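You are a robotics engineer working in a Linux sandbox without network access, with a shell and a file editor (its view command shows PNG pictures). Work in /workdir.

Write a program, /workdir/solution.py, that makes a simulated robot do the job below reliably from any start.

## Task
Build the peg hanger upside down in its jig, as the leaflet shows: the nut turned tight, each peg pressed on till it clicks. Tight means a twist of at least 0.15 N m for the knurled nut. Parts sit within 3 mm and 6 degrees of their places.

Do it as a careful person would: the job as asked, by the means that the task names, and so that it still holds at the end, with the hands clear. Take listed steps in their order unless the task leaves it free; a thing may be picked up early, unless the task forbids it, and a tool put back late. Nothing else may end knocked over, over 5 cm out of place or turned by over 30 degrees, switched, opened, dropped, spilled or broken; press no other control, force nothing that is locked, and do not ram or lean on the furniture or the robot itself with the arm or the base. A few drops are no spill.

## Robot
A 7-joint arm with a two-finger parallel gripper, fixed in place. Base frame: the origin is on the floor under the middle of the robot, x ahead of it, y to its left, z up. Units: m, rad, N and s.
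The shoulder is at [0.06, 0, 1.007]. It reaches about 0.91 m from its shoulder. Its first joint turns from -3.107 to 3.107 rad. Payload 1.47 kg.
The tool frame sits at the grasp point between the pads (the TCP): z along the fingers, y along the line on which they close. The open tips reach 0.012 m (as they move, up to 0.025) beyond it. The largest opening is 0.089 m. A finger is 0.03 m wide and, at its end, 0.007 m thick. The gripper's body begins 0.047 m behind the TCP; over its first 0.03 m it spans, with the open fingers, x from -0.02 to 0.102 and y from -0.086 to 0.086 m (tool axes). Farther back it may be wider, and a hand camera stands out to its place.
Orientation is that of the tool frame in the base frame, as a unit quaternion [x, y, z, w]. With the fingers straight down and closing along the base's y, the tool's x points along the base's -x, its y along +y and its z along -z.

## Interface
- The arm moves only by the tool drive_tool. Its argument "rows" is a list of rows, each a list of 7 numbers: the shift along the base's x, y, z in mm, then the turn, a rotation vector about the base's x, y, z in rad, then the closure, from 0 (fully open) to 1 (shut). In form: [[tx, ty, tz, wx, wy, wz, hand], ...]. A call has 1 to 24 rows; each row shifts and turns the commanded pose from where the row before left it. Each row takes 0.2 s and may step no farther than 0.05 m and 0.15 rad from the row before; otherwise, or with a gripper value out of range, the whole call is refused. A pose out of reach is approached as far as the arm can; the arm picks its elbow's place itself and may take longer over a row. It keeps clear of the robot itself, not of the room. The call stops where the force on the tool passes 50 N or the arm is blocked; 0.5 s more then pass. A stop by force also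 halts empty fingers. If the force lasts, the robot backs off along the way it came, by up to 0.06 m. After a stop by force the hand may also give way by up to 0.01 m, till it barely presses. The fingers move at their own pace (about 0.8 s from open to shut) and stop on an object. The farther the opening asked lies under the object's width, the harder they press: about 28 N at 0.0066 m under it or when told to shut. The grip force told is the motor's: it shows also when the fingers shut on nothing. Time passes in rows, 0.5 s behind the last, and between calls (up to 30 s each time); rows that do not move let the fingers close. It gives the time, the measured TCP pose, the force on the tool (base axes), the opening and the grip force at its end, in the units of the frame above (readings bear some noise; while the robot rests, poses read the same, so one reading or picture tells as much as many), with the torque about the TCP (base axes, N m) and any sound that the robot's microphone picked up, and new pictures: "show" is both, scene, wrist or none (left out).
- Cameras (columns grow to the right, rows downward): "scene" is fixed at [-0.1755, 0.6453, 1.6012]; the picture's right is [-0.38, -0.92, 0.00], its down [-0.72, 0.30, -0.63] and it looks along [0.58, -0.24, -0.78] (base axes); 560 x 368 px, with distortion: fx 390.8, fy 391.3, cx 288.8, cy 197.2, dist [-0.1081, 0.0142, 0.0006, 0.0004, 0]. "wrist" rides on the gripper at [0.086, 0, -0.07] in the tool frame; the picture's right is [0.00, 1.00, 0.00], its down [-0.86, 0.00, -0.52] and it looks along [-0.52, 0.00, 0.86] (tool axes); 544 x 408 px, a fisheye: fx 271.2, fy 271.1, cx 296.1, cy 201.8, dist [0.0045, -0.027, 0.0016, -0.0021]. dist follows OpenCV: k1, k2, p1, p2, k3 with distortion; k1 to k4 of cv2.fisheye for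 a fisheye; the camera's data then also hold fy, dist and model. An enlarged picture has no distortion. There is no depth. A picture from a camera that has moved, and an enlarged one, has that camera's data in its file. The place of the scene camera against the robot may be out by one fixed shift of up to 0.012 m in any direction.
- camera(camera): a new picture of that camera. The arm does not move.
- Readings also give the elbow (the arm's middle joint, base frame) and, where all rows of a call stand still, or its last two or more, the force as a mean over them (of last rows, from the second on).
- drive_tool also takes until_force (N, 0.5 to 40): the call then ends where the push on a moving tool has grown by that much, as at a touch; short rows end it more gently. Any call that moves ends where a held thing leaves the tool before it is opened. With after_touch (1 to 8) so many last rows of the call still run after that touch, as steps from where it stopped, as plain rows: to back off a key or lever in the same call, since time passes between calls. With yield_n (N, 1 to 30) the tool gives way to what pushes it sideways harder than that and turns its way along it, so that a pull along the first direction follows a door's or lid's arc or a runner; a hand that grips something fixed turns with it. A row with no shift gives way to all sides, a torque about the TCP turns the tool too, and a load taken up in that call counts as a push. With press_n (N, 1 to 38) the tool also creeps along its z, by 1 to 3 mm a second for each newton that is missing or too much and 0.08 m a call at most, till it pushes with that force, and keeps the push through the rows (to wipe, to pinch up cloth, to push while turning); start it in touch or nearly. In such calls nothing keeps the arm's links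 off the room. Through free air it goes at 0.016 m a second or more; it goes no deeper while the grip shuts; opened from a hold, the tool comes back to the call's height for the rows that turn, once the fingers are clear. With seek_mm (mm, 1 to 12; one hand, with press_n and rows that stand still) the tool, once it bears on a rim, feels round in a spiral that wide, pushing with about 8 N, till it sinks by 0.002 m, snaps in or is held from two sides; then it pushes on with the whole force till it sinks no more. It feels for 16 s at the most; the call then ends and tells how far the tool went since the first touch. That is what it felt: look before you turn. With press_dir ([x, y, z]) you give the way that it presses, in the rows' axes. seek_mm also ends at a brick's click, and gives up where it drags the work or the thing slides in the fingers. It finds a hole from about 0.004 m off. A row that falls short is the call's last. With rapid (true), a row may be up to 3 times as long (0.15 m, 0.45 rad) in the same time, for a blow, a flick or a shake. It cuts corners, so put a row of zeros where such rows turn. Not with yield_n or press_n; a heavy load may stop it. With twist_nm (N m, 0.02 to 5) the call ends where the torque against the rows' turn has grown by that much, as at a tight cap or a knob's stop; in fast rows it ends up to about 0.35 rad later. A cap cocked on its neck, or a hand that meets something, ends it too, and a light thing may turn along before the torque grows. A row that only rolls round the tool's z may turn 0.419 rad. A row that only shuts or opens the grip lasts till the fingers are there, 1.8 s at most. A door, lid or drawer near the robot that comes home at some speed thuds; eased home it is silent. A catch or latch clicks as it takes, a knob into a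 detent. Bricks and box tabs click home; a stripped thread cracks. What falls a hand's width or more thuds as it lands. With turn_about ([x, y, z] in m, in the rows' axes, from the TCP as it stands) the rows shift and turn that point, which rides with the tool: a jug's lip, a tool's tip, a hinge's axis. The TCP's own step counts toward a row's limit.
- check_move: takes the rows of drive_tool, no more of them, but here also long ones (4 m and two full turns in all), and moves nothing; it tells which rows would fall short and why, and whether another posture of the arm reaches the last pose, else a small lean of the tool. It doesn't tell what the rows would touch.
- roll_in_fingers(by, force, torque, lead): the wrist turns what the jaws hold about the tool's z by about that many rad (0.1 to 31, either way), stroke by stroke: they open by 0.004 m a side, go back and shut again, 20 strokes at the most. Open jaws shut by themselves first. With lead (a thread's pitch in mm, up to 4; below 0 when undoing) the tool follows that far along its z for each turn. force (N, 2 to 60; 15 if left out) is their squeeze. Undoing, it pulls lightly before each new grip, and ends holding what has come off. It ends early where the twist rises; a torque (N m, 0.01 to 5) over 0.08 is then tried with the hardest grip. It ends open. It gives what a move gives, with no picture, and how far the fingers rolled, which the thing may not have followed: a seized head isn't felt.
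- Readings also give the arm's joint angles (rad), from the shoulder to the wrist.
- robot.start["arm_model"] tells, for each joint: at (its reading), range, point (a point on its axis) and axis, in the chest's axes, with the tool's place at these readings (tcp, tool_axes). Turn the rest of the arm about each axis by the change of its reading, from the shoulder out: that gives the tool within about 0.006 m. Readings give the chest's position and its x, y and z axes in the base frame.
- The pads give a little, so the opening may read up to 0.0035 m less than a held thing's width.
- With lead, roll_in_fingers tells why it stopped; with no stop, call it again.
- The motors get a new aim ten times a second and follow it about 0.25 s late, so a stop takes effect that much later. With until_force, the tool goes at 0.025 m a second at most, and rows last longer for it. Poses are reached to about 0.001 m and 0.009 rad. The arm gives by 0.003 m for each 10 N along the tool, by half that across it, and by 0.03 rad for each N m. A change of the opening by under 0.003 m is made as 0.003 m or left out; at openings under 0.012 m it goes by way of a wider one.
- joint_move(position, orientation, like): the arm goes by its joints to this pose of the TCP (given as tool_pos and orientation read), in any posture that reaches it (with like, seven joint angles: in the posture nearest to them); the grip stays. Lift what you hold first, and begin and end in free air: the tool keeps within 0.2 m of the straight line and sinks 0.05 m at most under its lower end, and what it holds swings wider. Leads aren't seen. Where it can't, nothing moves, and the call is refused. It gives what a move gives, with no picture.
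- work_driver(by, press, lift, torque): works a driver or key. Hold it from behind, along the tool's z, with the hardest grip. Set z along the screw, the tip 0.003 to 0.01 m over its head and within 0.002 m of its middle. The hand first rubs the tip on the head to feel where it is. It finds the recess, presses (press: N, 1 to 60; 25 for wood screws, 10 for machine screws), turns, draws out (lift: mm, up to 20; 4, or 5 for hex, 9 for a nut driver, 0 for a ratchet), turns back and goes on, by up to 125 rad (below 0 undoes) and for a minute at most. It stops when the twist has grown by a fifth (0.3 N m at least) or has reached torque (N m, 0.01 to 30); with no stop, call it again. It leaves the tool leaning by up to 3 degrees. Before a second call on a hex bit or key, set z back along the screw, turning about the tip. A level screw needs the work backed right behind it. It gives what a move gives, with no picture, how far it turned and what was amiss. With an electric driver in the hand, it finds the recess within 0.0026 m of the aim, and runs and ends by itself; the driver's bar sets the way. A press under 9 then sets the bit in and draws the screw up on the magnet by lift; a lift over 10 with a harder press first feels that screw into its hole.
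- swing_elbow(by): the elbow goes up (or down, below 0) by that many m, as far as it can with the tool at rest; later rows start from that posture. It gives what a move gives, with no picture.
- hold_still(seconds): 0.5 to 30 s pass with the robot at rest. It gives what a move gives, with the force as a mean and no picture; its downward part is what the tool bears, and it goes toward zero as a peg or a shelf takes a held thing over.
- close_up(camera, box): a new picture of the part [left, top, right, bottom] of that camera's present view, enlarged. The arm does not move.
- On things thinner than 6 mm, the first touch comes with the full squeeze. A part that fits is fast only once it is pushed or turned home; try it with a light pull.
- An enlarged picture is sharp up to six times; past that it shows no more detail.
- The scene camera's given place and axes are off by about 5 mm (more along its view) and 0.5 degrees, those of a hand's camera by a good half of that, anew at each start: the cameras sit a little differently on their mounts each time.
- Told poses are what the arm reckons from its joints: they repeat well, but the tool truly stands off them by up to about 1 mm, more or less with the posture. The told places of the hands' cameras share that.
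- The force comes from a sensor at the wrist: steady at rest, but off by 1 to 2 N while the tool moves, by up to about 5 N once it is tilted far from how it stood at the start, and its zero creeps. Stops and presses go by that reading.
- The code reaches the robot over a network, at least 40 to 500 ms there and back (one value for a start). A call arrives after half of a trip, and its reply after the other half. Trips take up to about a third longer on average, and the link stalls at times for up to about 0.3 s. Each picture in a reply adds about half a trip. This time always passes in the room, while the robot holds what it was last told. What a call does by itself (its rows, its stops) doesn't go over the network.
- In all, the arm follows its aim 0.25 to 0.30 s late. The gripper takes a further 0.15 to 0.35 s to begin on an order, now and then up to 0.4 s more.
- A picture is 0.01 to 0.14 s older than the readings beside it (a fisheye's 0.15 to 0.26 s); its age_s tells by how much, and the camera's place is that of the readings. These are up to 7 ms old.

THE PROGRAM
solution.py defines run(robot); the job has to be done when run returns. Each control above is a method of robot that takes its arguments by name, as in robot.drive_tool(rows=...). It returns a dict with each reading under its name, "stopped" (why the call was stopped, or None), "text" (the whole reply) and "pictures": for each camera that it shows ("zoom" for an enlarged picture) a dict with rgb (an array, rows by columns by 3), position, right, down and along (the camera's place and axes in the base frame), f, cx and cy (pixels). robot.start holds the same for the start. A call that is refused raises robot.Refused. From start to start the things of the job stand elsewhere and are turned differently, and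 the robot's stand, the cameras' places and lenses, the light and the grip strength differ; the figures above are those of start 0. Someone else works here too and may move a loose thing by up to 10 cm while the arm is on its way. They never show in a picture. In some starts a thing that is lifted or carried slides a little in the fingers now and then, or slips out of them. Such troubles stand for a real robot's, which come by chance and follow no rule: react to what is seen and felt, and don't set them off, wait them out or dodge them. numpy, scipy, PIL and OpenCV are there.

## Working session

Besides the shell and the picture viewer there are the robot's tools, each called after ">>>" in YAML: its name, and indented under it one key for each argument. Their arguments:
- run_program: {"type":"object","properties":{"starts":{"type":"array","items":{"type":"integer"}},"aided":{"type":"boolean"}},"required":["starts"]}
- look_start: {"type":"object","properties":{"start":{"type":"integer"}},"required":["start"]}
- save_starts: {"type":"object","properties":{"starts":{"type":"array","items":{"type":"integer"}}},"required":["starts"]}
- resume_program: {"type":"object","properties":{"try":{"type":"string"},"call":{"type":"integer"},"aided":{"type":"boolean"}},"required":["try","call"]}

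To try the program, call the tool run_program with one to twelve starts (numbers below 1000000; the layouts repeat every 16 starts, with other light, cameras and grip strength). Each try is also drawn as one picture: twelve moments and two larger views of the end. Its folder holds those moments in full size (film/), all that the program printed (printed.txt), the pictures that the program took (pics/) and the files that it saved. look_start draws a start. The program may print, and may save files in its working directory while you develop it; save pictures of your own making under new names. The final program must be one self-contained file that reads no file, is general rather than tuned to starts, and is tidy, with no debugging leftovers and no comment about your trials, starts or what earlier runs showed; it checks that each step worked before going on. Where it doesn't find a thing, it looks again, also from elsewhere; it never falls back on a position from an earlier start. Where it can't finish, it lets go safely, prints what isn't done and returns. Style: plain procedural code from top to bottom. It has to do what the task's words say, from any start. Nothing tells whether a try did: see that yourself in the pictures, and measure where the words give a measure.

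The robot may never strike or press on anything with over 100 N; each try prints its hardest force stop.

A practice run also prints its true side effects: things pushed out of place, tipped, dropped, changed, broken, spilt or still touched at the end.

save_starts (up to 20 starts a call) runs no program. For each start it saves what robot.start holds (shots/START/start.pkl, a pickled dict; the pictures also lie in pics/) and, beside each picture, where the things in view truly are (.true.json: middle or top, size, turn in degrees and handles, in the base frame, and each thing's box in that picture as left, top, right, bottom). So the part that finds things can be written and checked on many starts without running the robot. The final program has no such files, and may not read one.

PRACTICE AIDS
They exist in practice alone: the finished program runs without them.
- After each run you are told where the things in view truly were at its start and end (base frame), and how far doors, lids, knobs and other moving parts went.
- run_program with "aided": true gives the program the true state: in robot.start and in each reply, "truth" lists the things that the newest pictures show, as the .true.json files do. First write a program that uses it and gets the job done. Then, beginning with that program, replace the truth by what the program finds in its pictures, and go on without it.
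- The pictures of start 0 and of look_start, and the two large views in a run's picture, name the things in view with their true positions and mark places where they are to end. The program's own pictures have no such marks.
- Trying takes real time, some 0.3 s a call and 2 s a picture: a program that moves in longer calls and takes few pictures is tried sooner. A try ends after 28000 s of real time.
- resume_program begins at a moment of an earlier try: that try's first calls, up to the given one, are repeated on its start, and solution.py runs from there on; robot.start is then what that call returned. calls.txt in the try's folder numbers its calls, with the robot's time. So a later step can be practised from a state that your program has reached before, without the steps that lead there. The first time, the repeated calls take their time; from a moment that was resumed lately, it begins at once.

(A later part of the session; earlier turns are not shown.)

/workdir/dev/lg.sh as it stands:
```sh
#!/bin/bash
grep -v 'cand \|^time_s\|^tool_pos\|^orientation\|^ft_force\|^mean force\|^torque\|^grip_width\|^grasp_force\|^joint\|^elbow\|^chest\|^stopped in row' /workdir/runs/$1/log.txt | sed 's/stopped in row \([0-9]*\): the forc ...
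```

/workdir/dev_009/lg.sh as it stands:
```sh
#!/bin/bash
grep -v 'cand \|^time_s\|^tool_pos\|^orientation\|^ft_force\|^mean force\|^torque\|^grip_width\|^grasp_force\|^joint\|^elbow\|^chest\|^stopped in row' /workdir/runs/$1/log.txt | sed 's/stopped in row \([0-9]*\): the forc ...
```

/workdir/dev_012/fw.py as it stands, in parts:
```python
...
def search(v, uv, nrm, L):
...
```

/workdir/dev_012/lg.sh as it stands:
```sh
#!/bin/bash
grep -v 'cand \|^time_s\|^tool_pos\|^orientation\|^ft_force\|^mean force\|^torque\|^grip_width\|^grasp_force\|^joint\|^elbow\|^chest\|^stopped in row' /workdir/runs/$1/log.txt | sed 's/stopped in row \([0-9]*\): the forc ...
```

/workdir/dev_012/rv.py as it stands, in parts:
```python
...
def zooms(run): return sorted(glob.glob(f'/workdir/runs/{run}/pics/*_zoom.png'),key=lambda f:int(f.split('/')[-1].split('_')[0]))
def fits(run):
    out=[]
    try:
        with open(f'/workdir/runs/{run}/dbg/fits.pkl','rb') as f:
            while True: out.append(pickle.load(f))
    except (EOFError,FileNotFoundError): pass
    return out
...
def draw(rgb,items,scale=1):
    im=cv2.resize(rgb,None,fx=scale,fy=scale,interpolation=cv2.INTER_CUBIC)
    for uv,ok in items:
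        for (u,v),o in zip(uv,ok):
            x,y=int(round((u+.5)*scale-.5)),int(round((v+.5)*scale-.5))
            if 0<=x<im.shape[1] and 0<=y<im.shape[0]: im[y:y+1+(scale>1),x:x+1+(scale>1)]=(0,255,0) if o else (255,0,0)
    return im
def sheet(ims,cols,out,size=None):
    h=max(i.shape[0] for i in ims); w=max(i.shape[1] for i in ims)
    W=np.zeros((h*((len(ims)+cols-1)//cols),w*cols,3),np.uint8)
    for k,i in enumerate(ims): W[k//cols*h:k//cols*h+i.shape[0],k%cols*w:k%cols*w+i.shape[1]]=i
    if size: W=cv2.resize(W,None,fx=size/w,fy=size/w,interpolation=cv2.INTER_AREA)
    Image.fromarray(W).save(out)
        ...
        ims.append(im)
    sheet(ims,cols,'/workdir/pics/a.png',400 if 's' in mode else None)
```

```bash
cd /workdir && ls runs/013_start100/pics | grep -v zoom | grep png | head -40; sed -n 1,3p runs/013_start100/calls.txt; awk '$0 ~ /3[67][0-9]\.[0-9]/' runs/013_start100/calls.txt | cut -c1-160 | head -20; dev/lg.sh 013_start104 250 | sed -n '/428.4/,/503.6/p' | grep -v "press\b" | head -50; dev/lg.sh 013_start103 250 | sed -n '/== arm 1 0/,/== arm 5/p';  dev/lg.sh 013_start103 250 | sed -n '/437.9/,/456.5/p'
```

```text
000_scene.png
000_wrist.png
105_wrist.png
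119_wrist.png
146_wrist.png
201_wrist.png
204_wrist.png
209_wrist.png
225_wrist.png
228_wrist.png
234_wrist.png
250_wrist.png
253_wrist.png
258_wrist.png
275_wrist.png
278_wrist.png
283_wrist.png
287_wrist.png
305_wrist.png
308_wrist.png
313_wrist.png
317_wrist.png
333_wrist.png
336_wrist.png
342_wrist.png
346_wrist.png
363_wrist.png
366_wrist.png
371_wrist.png
375_wrist.png
391_wrist.png
394_wrist.png
400_wrist.png
404_wrist.png
419_wrist.png
423_wrist.png
428_wrist.png
432_wrist.png
1 6.8 s drive_tool
2 6.9 s close_up
3 8.0 s swing_elbow
164 361.7 s drive_tool
165 363.2 s drive_tool
166 363.4 s camera
167 369.7 s drive_tool
168 373.2 s drive_tool
169 373.4 s camera
170 374.8 s drive_tool
171 376.5 s drive_tool
172 379.9 s drive_tool
[ 428.4|v59] DROPPED peg [130.68 1.72 0. ]
[ 428.4|v59] == peg 3 0
[ 431.8|v60] survey [('nut', 477.0, -247.0, 22), ('peg', 412.0, -214.0, 91), ('peg', 502.0, -175.0, 104), ('peg', 411.0, -164.0, 90)]
[ 431.8|v60] spots []
[ 436.2|v61] close look peg 1.0 0.88 [-0.92 -0.59 -0. 0.04 -0.02 0.04]
[ 436.2|v61] grip peg room 20.85 lean 0.0 True 12.0 [ 0. 0. 36.]
[ 442.5|v61] gripped 12.1 28.3 [0.3 0.4 0. ]
[ 445.2|v62] hold 0.56 [-0.1 0.22 3.35 -0.44 0.01 0.53] slid 0.53 [-5.8 -0.04 -2.67 -0.42 8.8 0.98] opening 12.1
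[ 445.2|v62] !! peg 3 the peg cannot be made out in the fingers
[ 445.2|v62] == peg 3 1
[ 447.7|v63] hold 0.6 [-0.1 0.15 3.67 -0.51 -0.29 0.68] slid 0.52 [ 9.53 -0.25 8.44 -1.01 6.19 0.7 ] opening 12.1
[ 447.7|v63] stud 0.93 [-0.15 -1.72 0.35 0. -0.01 -0.51]
[ 449.3|v63] line_up miss [-0.46 -1.3 -0. ]
[ 450.2|v63] line_up miss [-0.56 -0.91 -0. ]
[ 451.1|v63] line_up miss [-0.35 0.2 -0. ]
[ 466.1|v63] unloaded [ 7.16 -1.44 -4.01] [-0.3 -2.7 -3. ] [ 0.9 0.5 -0.2] False
[ 470.7|v63] !! peg 3 the peg did not click
[ 470.7|v63] == peg 3 2
[ 472.8|v64] hold 0.63 [0.15 0.35 5.11 0.15 0.42 0.36] slid 0.63 [ -8.81 -0.48 2.89 0.11 -11.23 0.64] opening 12.1
[ 472.8|v64] stud 0.94 [ -0.55 -10.14 0.19 0. -0. -4.83]
[ 474.4|v64] line_up miss [0.22 0.67 0. ]
[ 475.3|v64] line_up miss [-0.48 -1.33 0. ]
[ 476.2|v64] line_up miss [ 0.02 0.27 -0. ]
[ 482.2|v64] unloaded [-0. -1.33 -4.61] [0.2 0. 0.2] [ 0. -0.1 0. ] False
[ 486.8|v64] !! peg 3 the peg did not click
[ 486.8|v64] == peg 3 3
[ 494.7|v64] put aside peg [-255. -70. 0.] [-0.46 -0.33 2.21 0.04 -0.02 -0.69] tilt 0.0 gap 46.85 hand (np.float64(-0.7858907877735347), array([ 0.01, -0. , 0. ])) [0.723, 0.089, -0.019, 2.367, 0.007, 0.682, 1.484] [0.1 0.1 0.5]
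[ 503.6|v65] survey [('arm', 515.0, 284.0, -88)]
[ 77.6|v11] == arm 1 0
[ 81.6|v12] close look arm 0.14 -0.15 [ 1.67 -8.69 0.01 0. -0. 6.96]
[ 81.6|v12] !! arm 1 the arm is not where it was
[ 81.6|v12] == arm 1 1
[ 86.5|v13] survey [('arm', 222.0, 624.0, -43), ('arm', 198.0, 599.0, -43), ('arm', 134.0, 422.0, -43), ('arm', 99.0, 501.0, -43), ('arm', 173.0, 575.0, -43), ('arm', 148.0, 550.0, -43), ('arm', 124.0, 525.0, -43)]
[ 93.0|v14] close look arm 0.93 0.88 [-0.65 0.67 -0.09 0. 0. 0.16]
[ 93.0|v14] grip arm room 6.83 lean 0.0 True 9.0 [38. -8.5 2.5]
[ 98.3|v14] gripped 9.1 27.7 [ 0. -0.2 0.3]
[ 102.0|v15] hold 0.95 [ 0.14 0.3 -0.07 0.15 0.17 0.29] slid 0.95 [ 0.22 0.28 -0.22 0.12 0.17 0.3 ] opening 9.1
[ 102.0|v15] hub 0.86 [-0.02 -0.33 0.57 0.02 -0. 0.02]
[ 103.7|v15] line_up miss [-0.86 -0.12 -0. ]
[ 104.7|v15] line_up miss [ 0.34 0.18 -0. ]
[ 107.9|v15] set_down gap 0.95 lateral [-0.16 0.27] force [-0.2 -0.2 1. ] TOUCH
[ 110.8|v16] placed arm 0.96 [-0.15 -0.22 0.68 -0.24 -0.12 -0.09]
[ 110.8|v16] == arm 5 0
[ 437.9|v66] close look peg 0.84 0.88 [-0.3 -0.75 0.37 -0.79 -0.05 0.12]
[ 437.9|v66] grip peg room 3.3 lean 0.01 False 19.0 [ 0. -4. 37.]
[ 442.5|v66] gripped 21.1 27.5 [0. 0.4 0.2]
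[ 449.8|v66] MISS [ 0.46 0.81 69.94] None
[ 449.8|v66] !! peg 5 the arm did not get there (None)
[ 449.8|v66] == peg 5 1
[ 456.5|v66] put aside peg [-314.75 -124.75 6.95] [ 0.25 -0.44 0.12 -0.13 0.11 -0.23] tilt 1.58 gap 2.03 hand (np.float64(-0.003999994666679467), array([-0. , 0.01, 0. ])) [2.059, 0.466, -0.531, 2.054, 0.372, 0.716, 1.293] [0.3 0.1 0.6]
```

```bash
cd /workdir && python3 - <<'EOF'
import sys; sys.path.insert(0,'dev')
from rv import *
Z=zooms('013_start104'); Y=zooms('013_start101'); X=zooms('013_start100')
def L(f):
    im=np.ascontiguousarray(np.array(Image.open(f).convert('RGB')))
    cv2.putText(im,f[-32:],(3,12),0,.42,(255,255,0)); return im
ims=[L(Z[59]),L(Z[60]),L(Z[61]),L(Y[65]),L(Y[66]),L(Y[68]),L('runs/013_start100/pics/201_wrist.png'),L('runs/013_start100/pics/209_wrist.png'),L('runs/013_start100/pics/283_wrist.png')]
sheet(ims,3,'pics/a.png')
EOF
grep -n "449.8\|442.5\|44[3-9]\." runs/013_start103/joints.txt; grep "44[0-9]\.[0-9] s" runs/013_start103/calls.txt
```

```text
141:442.5 2.829 -0.517 -2.33 2.114 -0.567 0.726 2.864 0.5024 0.2277 0.7884 1.244
142:448.3 2.419 0.396 -0.949 1.99 0.412 0.955 1.274 0.0689 0.513 0.8785 1.2659
143:449.8 2.419 0.396 -0.951 1.99 0.41 0.955 1.274 0.0693 0.5129 0.8786 1.2659
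212 441.2 s drive_tool
213 442.5 s drive_tool
214 442.7 s camera
215 448.3 s drive_tool
216 449.8 s drive_tool
```

View /workdir/pics/a.png

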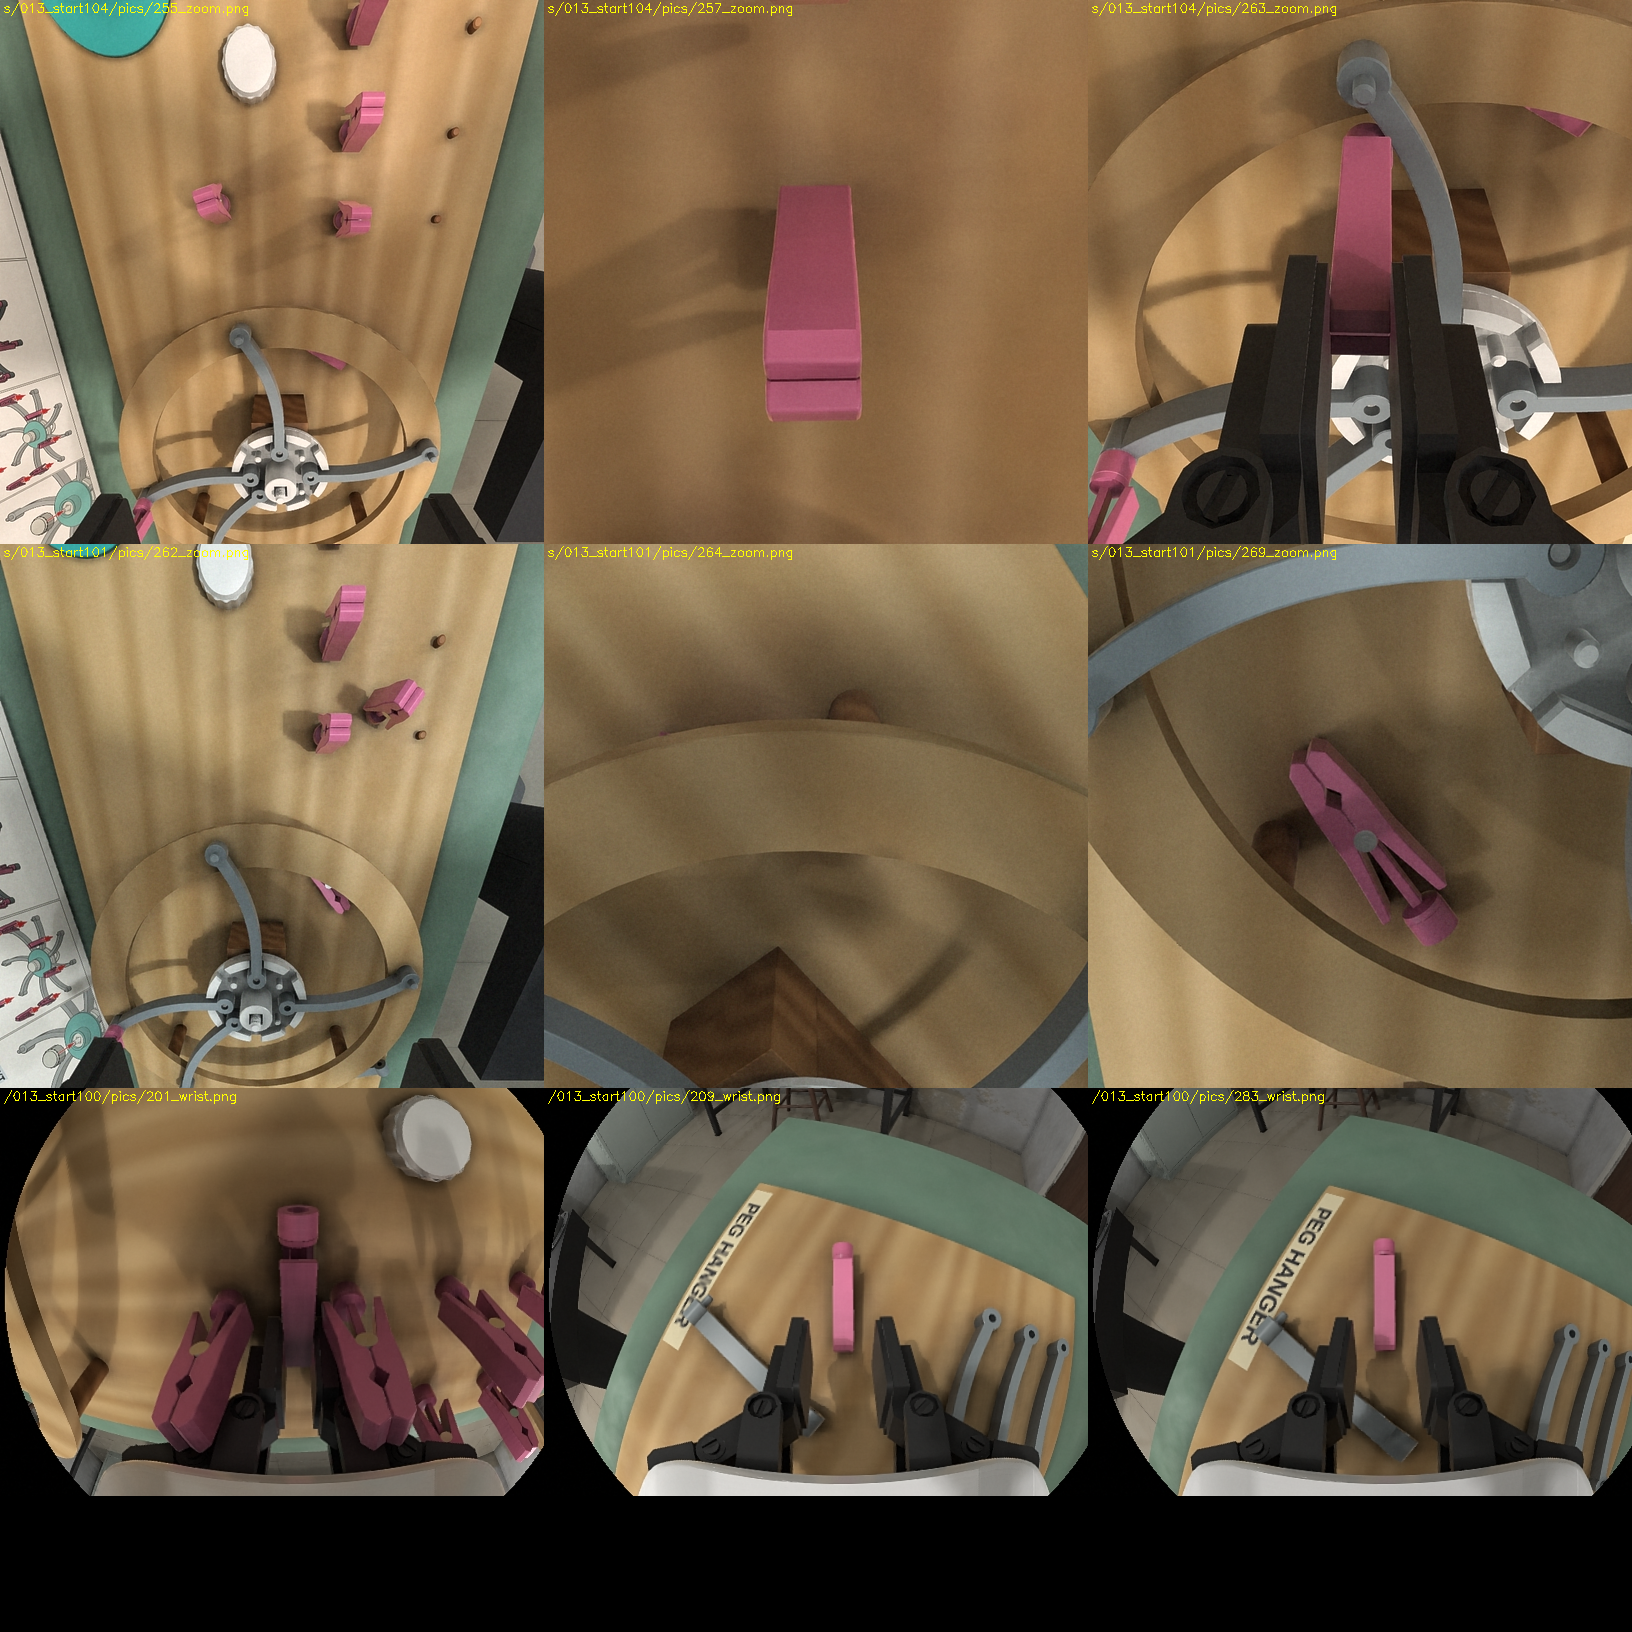

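```bash
cd /workdir && dev/lg.sh 013_start100 330 | grep "REPLY\|slant\|MISS\|met some" | sed -n '1,200p' | grep -A1 -B1 "50 N\|slant" | tail -32; awk '$1>372 && $1<381 || $1>420 && $1<431 || $1>522 && $1<535' runs/013_start100/joints.txt; grep -n "^17[0-5] \|^19[0-9] " runs/013_start100/calls.txt | head -3; ls runs/013_start100/film
```

```text
[ 325.4|v44] REPLY ['heard: thud'] [-0.5, -0.1, -0.5]
[ 379.9|v49] REPLY ['stopped in row 13: the force on the tool passed its limit at 50 N (the readings are from after the stop); the commanded pose is now the measured one'] [-0.5, 0.0, -0.4]
[ 379.9|v49] MISS [0.86 0.19 5.76] stopped in row 13: the force on the tool passed its limit at 50 N (the readings are from after the stop); the commanded pose is now the measured one
[ 429.5|v54] REPLY ['stopped in row 11: the force on the tool passed its limit at 50 N (the readings are from after the stop); the commanded pose is now the measured one'] [-0.8, 0.0, 0.4]
[ 429.5|v54] MISS [-0.79 -0.23 3.56] stopped in row 11: the force on the tool passed its limit at 50 N (the readings are from after the stop); the commanded pose is now the measured one
[ 479.9|v59] REPLY ['stopped in row 11: the force on the tool passed its limit at 50 N (the readings are from after the stop); the commanded pose is now the measured one'] [-1.0, -0.1, 0.9]
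[ 479.9|v59] MISS [-1.49 -0.63 3.26] stopped in row 11: the force on the tool passed its limit at 50 N (the readings are from after the stop); the commanded pose is now the measured one
[ 529.5|v64] slant [0.665, 0.784, 0.347, 1.602, 0.742, 1.178, -2.241]
[ 533.6|v64] !! peg 5 the fingers met something on the way to the peg
[ 584.4|v69] slant [0.661, 0.785, 0.353, 1.6, 0.733, 1.183, -2.236]
[ 588.1|v69] !! peg 5 the fingers met something on the way to the peg
[ 639.9|v74] slant [0.66, 0.782, 0.353, 1.602, 0.733, 1.178, -2.229]
[ 643.5|v74] !! peg 5 the fingers met something on the way to the peg
[ 646.8|v74] MISS [ 2.29 -1.18 -0.51] None
[ 696.0|v79] slant [0.653, 0.787, 0.363, 1.597, 0.719, 1.176, -2.222]
[ 699.9|v79] !! peg 5 the fingers met something on the way to the peg
[ 751.7|v84] slant [0.66, 0.784, 0.354, 1.6, 0.73, 1.18, -2.224]
[ 755.5|v84] !! peg 5 the fingers met something on the way to the peg
[ 805.9|v89] slant [0.658, 0.784, 0.356, 1.599, 0.723, 1.178, -2.22]
[ 809.9|v89] !! peg 5 the fingers met something on the way to the peg
373.2 1.054 0.681 0.225 1.632 -0.068 0.836 -1.471 0.2419 0.5799 0.7889 1.2029
374.8 1.054 0.681 0.225 1.632 -0.068 0.836 -1.471 0.242 0.5799 0.7889 1.2029
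376.5 1.035 0.604 0.243 1.609 -0.058 0.935 -1.477 0.2457 0.5785 0.8371 1.2192
379.9 0.585 0.908 0.475 1.436 0.599 1.208 -2.122 0.2694 0.5681 0.8212 1.1512
421.0 1.443 0.518 -0.188 1.731 0.213 0.909 1.536 0.2125 0.561 0.8377 1.236
426.5 0.782 0.511 0.264 1.644 0.663 1.211 -1.276 0.2392 0.5504 0.9157 1.2381
429.5 0.642 0.784 0.372 1.609 0.735 1.18 -2.234 0.2466 0.5464 0.819 1.18
526.5 0.805 0.51 0.239 1.642 0.668 1.216 -1.276 0.239 0.5506 0.9154 1.2381
529.5 0.665 0.784 0.347 1.602 0.742 1.178 -2.241 0.2464 0.5482 0.817 1.1799
531.1 0.681 0.789 0.353 1.616 0.744 1.15 -2.241 0.2372 0.5512 0.8091 1.1779
532.6 0.686 0.794 0.358 1.623 0.747 1.136 -2.244 0.2314 0.5528 0.8051 1.177
533.6 0.679 0.796 0.361 1.621 0.75 1.145 -2.246 0.2312 0.553 0.8065 1.177
170:170 374.8 s drive_tool
171:171 376.5 s drive_tool
172:172 379.9 s drive_tool
00_0s.png
01_27s.png
02_68s.png
03_92s.png
04_121s.png
05_178s.png
06_238s.png
07_341s.png
08_429s.png
09_535s.png
10_752s.png
11_812s.png
```

View /workdir/runs/013_start100/film.png

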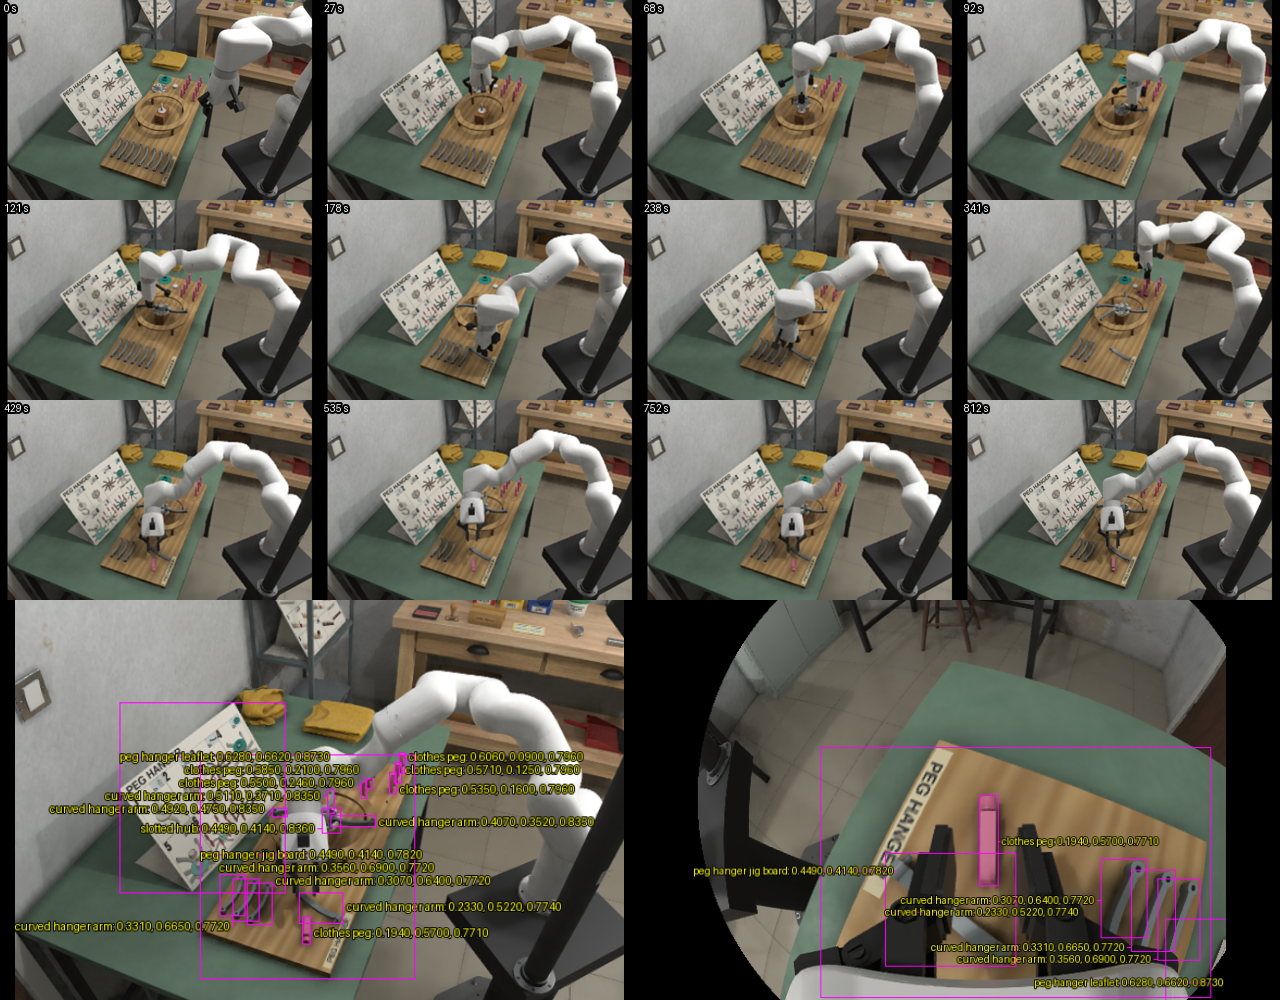

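```bash
cd /workdir && python3 - <<'EOF'
import sys; sys.path.insert(0,'dev')
from rv import *
def L(f,box=None,s=1):
    im=Image.open(f).convert('RGB'); print(im.size)
    if box: im=im.crop(box).resize((544,544),Image.LANCZOS)
    return np.ascontiguousarray(np.array(im))
r='runs/013_start100/'
w,h=Image.open(r+'film/08_429s.png').size
b=(int(w*.33),int(h*.25),int(w*.33+h*.65),int(h*.9))
ims=[L(r+'film/08_429s.png',b),L(r+'film/09_535s.png',b),L(r+'pics/234_wrist.png'),L(r+'pics/287_wrist.png')]
sheet(ims,2,'pics/a.png')
EOF
```

```text
(640, 400)
(640, 400)
(544, 408)
(544, 408)
```

View /workdir/pics/a.png

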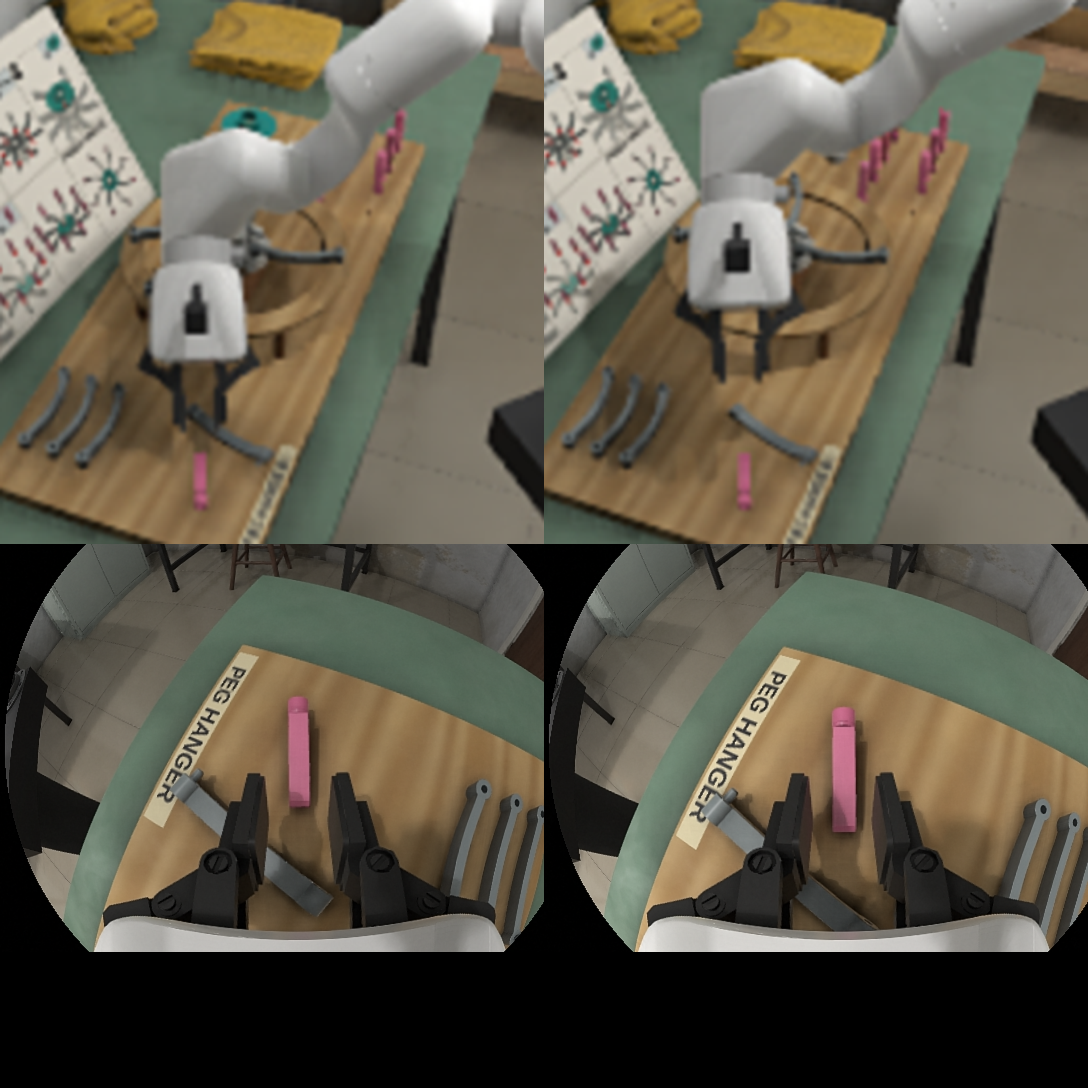

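```bash
cd /workdir && python3 - <<'EOF'
import sys; sys.path.insert(0,'dev')
from rv import *
run='013_start104'
F=fits(run); Z=zooms(run); ims=[]
for n in (57,62,63,64):
    rgb=np.array(Image.open(Z[n-1]).convert('RGB'))
    fs=[f for f in F if f['n']==n and f['kind']=='peg'][:2]
    f=max(fs,key=lambda f:f['share'])
    ims.append(draw(rgb,[(f['uv'],f['ok'])],2)[100:900,250:850])
sheet(ims,4,'pics/a.png',450)
EOF
dev/lg.sh 013_start104 250 | sed -n '/383.9/,/410.9/p' | grep -v "press\b"; for r in runs/012_* runs/013_*; do awk -v r=$r 'NR>6{a=$4<0?-$4:$4; if(a>m)m=a; if($3<n)n=$3} END{print r, "max|J3|", m, "minJ2", n}' $r/joints.txt; done
```

```text
[ 383.9|v56] close look peg 1.0 0.88 [-0.71 -0.76 0.03 0.05 -0.01 0.69]
[ 383.9|v56] grip peg room 21.1 lean 0.0 True 12.0 [ 0. 0. 36.]
[ 390.2|v56] gripped 12.1 27.9 [0. 0.8 0.3]
[ 394.3|v57] hold 1.0 [ 0.1 0.06 0.07 -0.02 -0.38 0.21] slid 1.0 [ 0.34 0.05 -0.14 -0.03 -0.55 0.29] opening 12.1
[ 394.3|v57] stud 0.94 [ 0.93 0.68 0.19 -0. 0. 0.27]
[ 395.8|v57] line_up miss [-0.73 0.29 0. ]
[ 396.7|v57] line_up miss [-0.43 0.19 0. ]
[ 407.0|v57] REPLY ['heard: snap'] [3.3, 0.9, 18.7]
[ 407.9|v57] unloaded [-0.27 0.41 0.37] [-0.1 0.1 1.6] [-0.1 -0.2 -0.1] True
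[ 410.9|v58] peg 0.91 [-0.44 -0.17 2.48 -0.54 0.34 -0.87]
runs/012_start52 max|J3| 0.827 minJ2 -0.105
runs/012_start53 max|J3| 0.546 minJ2 -0.75
runs/012_start54 max|J3| 0.703 minJ2 -0.742
runs/012_start55 max|J3| 0.689 minJ2 -0.49
runs/012_start56 max|J3| 0.429 minJ2 -0.745
runs/012_start57 max|J3| 0.717 minJ2 -0.497
runs/012_start58 max|J3| 0.644 minJ2 -0.281
runs/012_start59 max|J3| 0.714 minJ2 -0.48
runs/012_start60 max|J3| 0.712 minJ2 -0.473
runs/012_start61 max|J3| 0.677 minJ2 
runs/012_start62 max|J3| 0.464 minJ2 -0.663
runs/012_start63 max|J3| 0.716 minJ2 -0.201
runs/013_start100 max|J3| 0.787 minJ2 
runs/013_start101 max|J3| 2.698 minJ2 -0.798
runs/013_start102 max|J3| 1.513 minJ2 -0.609
runs/013_start103 max|J3| 2.332 minJ2 -0.904
runs/013_start104 max|J3| 1.775 minJ2 -0.998
runs/013_start105 max|J3| 2.789 minJ2 -0.838
```

View /workdir/pics/a.png

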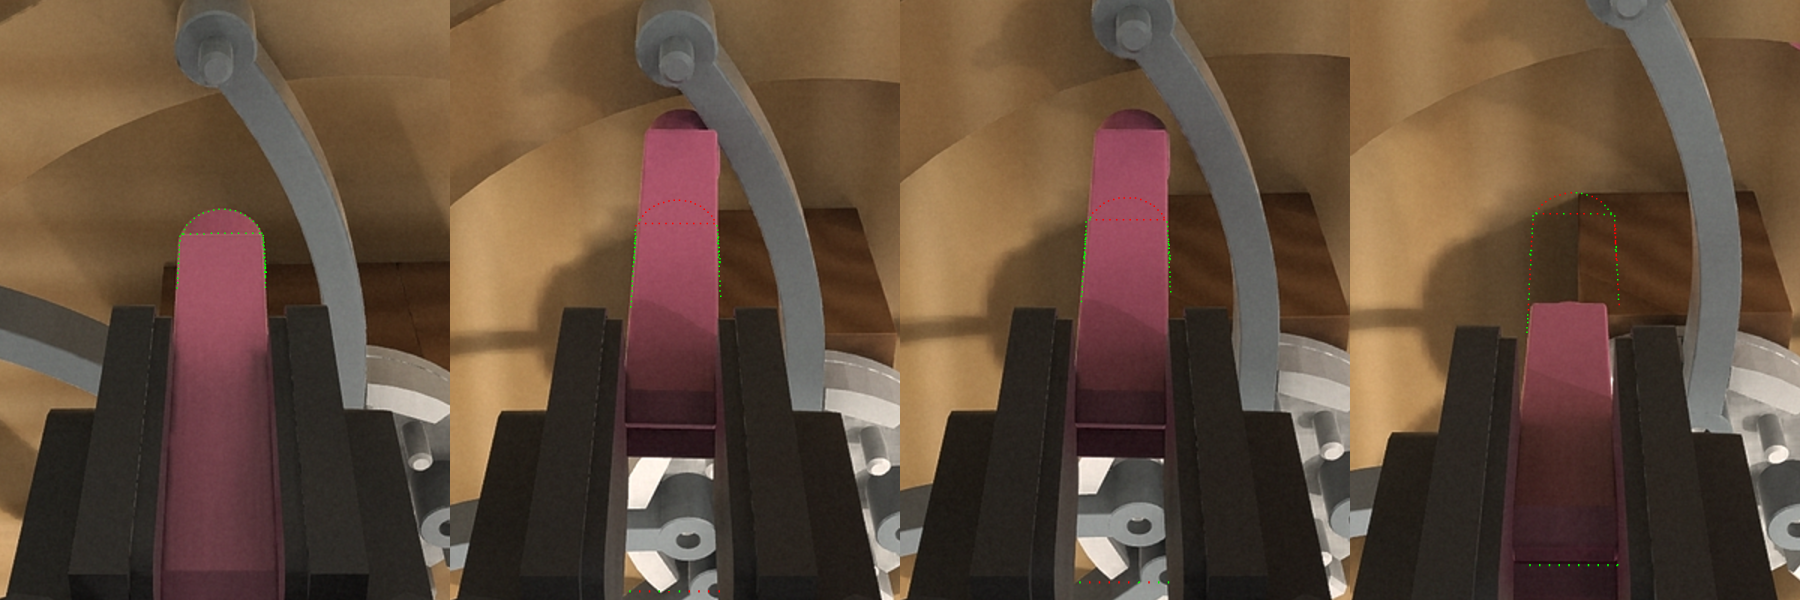

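```bash
cd /workdir && python3 - <<'EOF'
import re,glob,collections
import numpy as np
H=collections.defaultdict(list)
for f in sorted(glob.glob('runs/01[123]_*/log.txt')):
    step=''
    for l in open(f):
        m=re.search(r'== (\w+)',l)
        if m: step=m.group(1)
        m=re.search(r'hold ([\d.]+) \[(.*?)\] slid ([\d.]+) \[(.*?)\]',l)
        if m:
            a,b=float(m.group(1)),float(m.group(3)); d=np.array(m.group(2 if b<=a+.05 else 4).split(),float)
            H[step].append(max(a,b) if b>a+.05 else a)
            if np.abs(d[:3]).max()>2.5 or np.abs(d[3:]).max()>4: print(f[5:-8],step,a,b,d)
for k,v in H.items(): print(k,len(v),np.sort(v)[:8],np.median(v))
EOF
awk '{a=$4<0?-$4:$4; if(NR>6 && (a>0.9 || p>0.9)) print; p=a}' runs/013_start105/joints.txt | head -30; grep swing runs/013_start105/calls.txt
```

```text
011_start32 hub 0.9 0.9 [ 0.19  0.12  7.23  0.03 -0.36  0.02]
011_start32 arm 0.93 0.93 [-0.34 -0.09  2.65 -0.16 -0.21 -0.67]
011_start35 arm 0.84 0.9 [-1.56  0.51  4.09 -0.28  0.4  -1.6 ]
011_start41 peg 0.96 0.95 [ 0.1   0.59  3.34 -0.14 -0.41  0.38]
011_start42 hub 0.93 0.93 [-0.34 -0.04  4.65  0.18  0.02  0.08]
011_start42 peg 0.85 0.99 [ 0.95 -0.25  5.42  0.2  -0.59 -0.18]
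012_start53 arm 0.88 0.89 [-0.33  0.13  3.24 -0.52 -0.25 -1.  ]
013_start104 peg 0.56 0.53 [-0.1   0.22  3.35 -0.44  0.01  0.53]
013_start104 peg 0.6 0.52 [-0.1   0.15  3.67 -0.51 -0.29  0.68]
013_start104 peg 0.63 0.63 [0.15 0.35 5.11 0.15 0.42 0.36]
013_start105 arm 0.92 0.94 [-0.52  0.2   3.25 -0.18 -0.41 -1.15]
013_start105 arm 0.91 0.92 [ 0.05 -0.21  3.04 -0.07  0.11 -1.1 ]
hub 30 [0.86 0.89 0.9  0.9  0.91 0.91 0.91 0.91] 0.92
arm 175 [0.81 0.82 0.82 0.83 0.83 0.84 0.84 0.84] 0.93
peg 128 [0.56 0.6  0.63 0.9  0.9  0.91 0.92 0.92] 0.99
clamp 10 [0.75 0.77 0.77 0.78 0.79 0.84 0.86 0.88] 0.815
nut 10 [0.73 0.74 0.74 0.76 0.78 0.81 0.81 0.83] 0.795
220.4 -1.173 -0.689 2.161 1.536 0.593 1.236 1.721 0.2485 0.5652 0.9168 1.215
224.2 -1.414 -0.642 2.498 1.417 0.391 1.216 -0.03 0.246 0.5895 0.9165 1.2171
227.9 -1.447 -0.536 2.628 1.531 0.279 1.143 -1.848 0.223 0.5794 0.9167 1.2361
234.5 -1.538 -0.737 2.599 1.424 0.454 1.196 -1.909 0.2573 0.5769 0.8458 1.194
236.1 -1.525 -0.675 2.552 1.325 0.426 1.353 -1.881 0.2572 0.5771 0.9169 1.2091
237.9 -1.283 -0.469 2.393 1.447 0.316 1.347 -1.271 0.2214 0.5607 1.0017 1.251
239.0 -1.473 -0.41 2.656 1.45 0.188 1.325 -1.194 0.2215 0.5607 1.0021 1.2572
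246.1 -1.25 0.667 2.644 2.709 -0.346 1.058 -2.178 0.1184 0.283 0.9165 1.2662
249.8 -1.297 0.531 2.683 2.634 -0.267 1.012 -0.349 0.125 0.3075 0.9168 1.2839
253.6 -1.372 0.574 2.676 2.662 -0.286 1.023 1.485 0.1468 0.293 0.9168 1.2779
260.8 -1.447 -0.531 2.569 1.555 0.309 1.147 1.881 0.249 0.5649 0.9164 1.2371
264.5 -1.478 -0.621 2.59 1.41 0.33 1.204 0.007 0.2466 0.5911 0.9171 1.219
268.3 -1.449 -0.539 2.628 1.524 0.278 1.148 -1.847 0.2241 0.5797 0.9166 1.235
275.1 -1.215 -0.37 2.485 2.053 0.307 0.815 -1.154 0.1929 0.491 0.8372 1.265
276.7 -1.243 -0.473 2.564 1.967 0.353 0.801 -1.126 0.1698 0.5197 0.8146 1.2481
278.8 -1.253 -0.52 2.58 1.976 0.394 0.754 -1.152 0.1703 0.5198 0.7924 1.2388
279.6 -1.253 -0.518 2.58 1.974 0.393 0.757 -1.152 0.1701 0.5194 0.7933 1.24
280.8 -1.253 -0.518 2.578 1.974 0.393 0.757 -1.152 0.1701 0.5195 0.7933 1.24
284.2 -1.538 -0.162 2.194 2.161 0.164 0.892 -1.941 0.4253 0.2957 0.8892 1.291
285.7 -1.56 -0.227 2.217 2.169 0.237 0.846 -2.011 0.4273 0.2994 0.8689 1.2852
286.5 -1.557 -0.223 2.215 2.171 0.236 0.846 -2.007 0.4262 0.2994 0.8688 1.286
287.3 -1.557 -0.225 2.215 2.168 0.236 0.85 -2.007 0.4263 0.3004 0.8698 1.286
290.4 -1.571 -0.262 2.229 2.178 0.281 0.82 -2.04 0.4271 0.2998 0.8561 1.282
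291.6 -1.571 -0.262 2.229 2.178 0.281 0.82 -2.04 0.4271 0.2998 0.8561 1.282
293.0 -1.518 -0.187 2.175 2.149 0.195 0.894 -1.979 0.4266 0.3001 0.8878 1.2889
296.7 -1.494 -0.761 2.529 1.415 0.504 1.216 -1.934 0.2577 0.5773 0.846 1.1889
298.3 -1.508 -0.686 2.52 1.319 0.447 1.363 -1.89 0.2577 0.5771 0.9164 1.2069
300.1 -1.258 -0.483 2.351 1.447 0.347 1.351 -1.29 0.2223 0.5606 1.0005 1.249
301.2 -1.388 -0.436 2.536 1.447 0.251 1.333 -1.232 0.2222 0.5608 1.001 1.254
307.0 -1.26 0.625 2.676 2.695 -0.312 1.04 -1.791 0.1131 0.29 0.916 1.2718
3 8.1 s swing_elbow
20 48.8 s swing_elbow
79 159.4 s swing_elbow
116 239.0 s swing_elbow
150 301.2 s swing_elbow
169 340.1 s swing_elbow
206 411.5 s swing_elbow
237 463.8 s swing_elbow
```

```bash
cd /workdir && grep "cand arm\|survey\|close look arm" runs/013_start103/log.txt | sed -n '/|v26\]/,/|v33\]/p' | cut -c1-230; python3 - <<'EOF'
import re,glob
import numpy as np
A=[]
for f in sorted(glob.glob('runs/012_*/log.txt')):
    for l in open(f):
        m=re.search(r'cand arm \[.*?\] \S+ (\S+) (\S+)',l)
        if m: A.append((float(m.group(1)),float(m.group(2))))
A=np.array(A); ok=(A[:,0]>.55)&(A.sum(1)>1.42)
print(len(A),ok.sum(),np.sort(A[ok,0])[:25],np.sort(A[ok].sum(1))[:25],np.sort(A[ok,1])[:25])
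EOF
```

```text
[ 191.2|v26]       cand arm [174.32 579.91 774.52] -39.83 0.94 0.92
[ 191.2|v26]       cand arm [197.9  600.11 774.53] -43.44 0.93 0.93
[ 191.2|v26]       cand arm [134.72 540.06 774.51] -65.38 0.91 0.92
[ 191.2|v26]       cand arm [247.49 649.11 774.53] -43.07 0.91 1.0
[ 191.2|v26]       cand arm [222.96 624.52 774.54] -43.09 0.74 0.96
[ 191.2|v26]       cand arm [ 61.04 443.95 756.56] 127.02 0.6 0.54
[ 191.2|v26]       cand arm [ 65.03 454.06 774.55] 127.48 0.52 0.55
[ 191.2|v26]       cand arm [ 54.08 475.52 774.55] -39.57 0.5 0.69
[ 191.2|v26]       cand arm [192.5  585.93 774.54] 115.13 0.48 0.27
[ 191.2|v26]       cand arm [ 79.39 439.62 774.55] 127.38 0.48 0.54
[ 191.2|v26]       cand arm [233.66 560.18 774.54] 134.55 0.4 0.44
[ 191.2|v26]       cand arm [222.02 535.15 774.54] 1.66 0.39 0.72
[ 191.2|v26]       cand arm [196.8  534.36 774.54] -167.69 0.37 -0.11
[ 191.2|v26]       cand arm [176.29 536.93 774.54] -2.23 0.37 0.39
[ 191.2|v26]       cand arm [223.42 570.03 774.56] 143.38 0.35 0.4
[ 191.2|v26]       cand arm [165.46 546.58 774.55] -15.02 0.31 -0.06
[ 191.2|v26] survey [('arm', 174.0, 580.0, -40), ('arm', 198.0, 600.0, -43), ('arm', 135.0, 540.0, -65), ('arm', 247.0, 649.0, -43), ('arm', 223.0, 625.0, -43)]
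[ 212.8|v30]    close look arm 0.94 0.14 [ 0.31 -0.41  0.29 -0.23  0.08 -0.31]
[ 219.4|v31]       cand arm [197.79 599.99 774.52] -43.39 0.92 0.93
[ 219.4|v31]       cand arm [174.3  579.69 774.53] -39.8 0.91 0.92
[ 219.4|v31]       cand arm [134.6  539.89 774.51] -65.4 0.91 0.92
[ 219.4|v31]       cand arm [247.4  648.96 774.53] -43.1 0.9 1.0
[ 219.4|v31]       cand arm [222.72 624.53 774.53] -43.2 0.74 0.98
[ 219.4|v31]       cand arm [ 46.66 481.74 774.55] -42.05 0.66 0.82
[ 219.4|v31]       cand arm [ 48.98 458.62 756.55] 133.59 0.59 0.6
[ 219.4|v31]       cand arm [ 60.82 443.13 756.55] 127.44 0.55 0.53
[ 219.4|v31]       cand arm [ 61.59 468.14 774.54] 132.68 0.54 0.55
[ 219.4|v31]       cand arm [194.88 586.4  774.54] 121.94 0.47 0.33
[ 219.4|v31]       cand arm [225.7  549.78 774.56] -19.5 0.45 0.33
[ 219.4|v31]       cand arm [216.69 535.76 774.55] 4.58 0.4 0.71
[ 219.4|v31]       cand arm [197.87 534.19 774.56] -167.35 0.38 -0.09
[ 219.4|v31]       cand arm [231.45 561.32 774.54] 134.0 0.36 0.4
[ 219.4|v31]       cand arm [164.96 546.57 774.54] -14.82 0.34 -0.17
[ 219.4|v31]       cand arm [166.63 545.61 774.54] -11.98 0.31 -0.18
[ 219.4|v31] survey [('arm', 198.0, 600.0, -43), ('arm', 174.0, 580.0, -40), ('arm', 135.0, 540.0, -65), ('arm', 247.0, 649.0, -43), ('arm', 223.0, 625.0, -43), ('arm', 47.0, 482.0, -42)]
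[ 225.7|v32]    close look arm 0.25 0.46 [  1.93 -10.67   0.03  -0.     0.     6.83]
[ 229.6|v33]       cand arm [197.3  599.11 774.54] -43.1 0.97 1.0
265 101 [0.62 0.69 0.7  0.7  0.7  0.7  0.7  0.71 0.72 0.72 0.72 0.72 0.73 0.73
 0.73 0.74 0.74 0.74 0.74 0.74 0.74 0.75 0.75 0.75 0.76] [1.45 1.48 1.53 1.55 1.56 1.56 1.62 1.62 1.64 1.64 1.64 1.65 1.65 1.65
 1.66 1.67 1.67 1.67 1.67 1.67 1.69 1.69 1.69 1.69 1.69] [0.7  0.71 0.72 0.74 0.74 0.74 0.74 0.75 0.76 0.76 0.77 0.77 0.83 0.92
 0.92 0.92 0.92 0.92 0.92 0.92 0.92 0.92 0.92 0.92 0.93]
```

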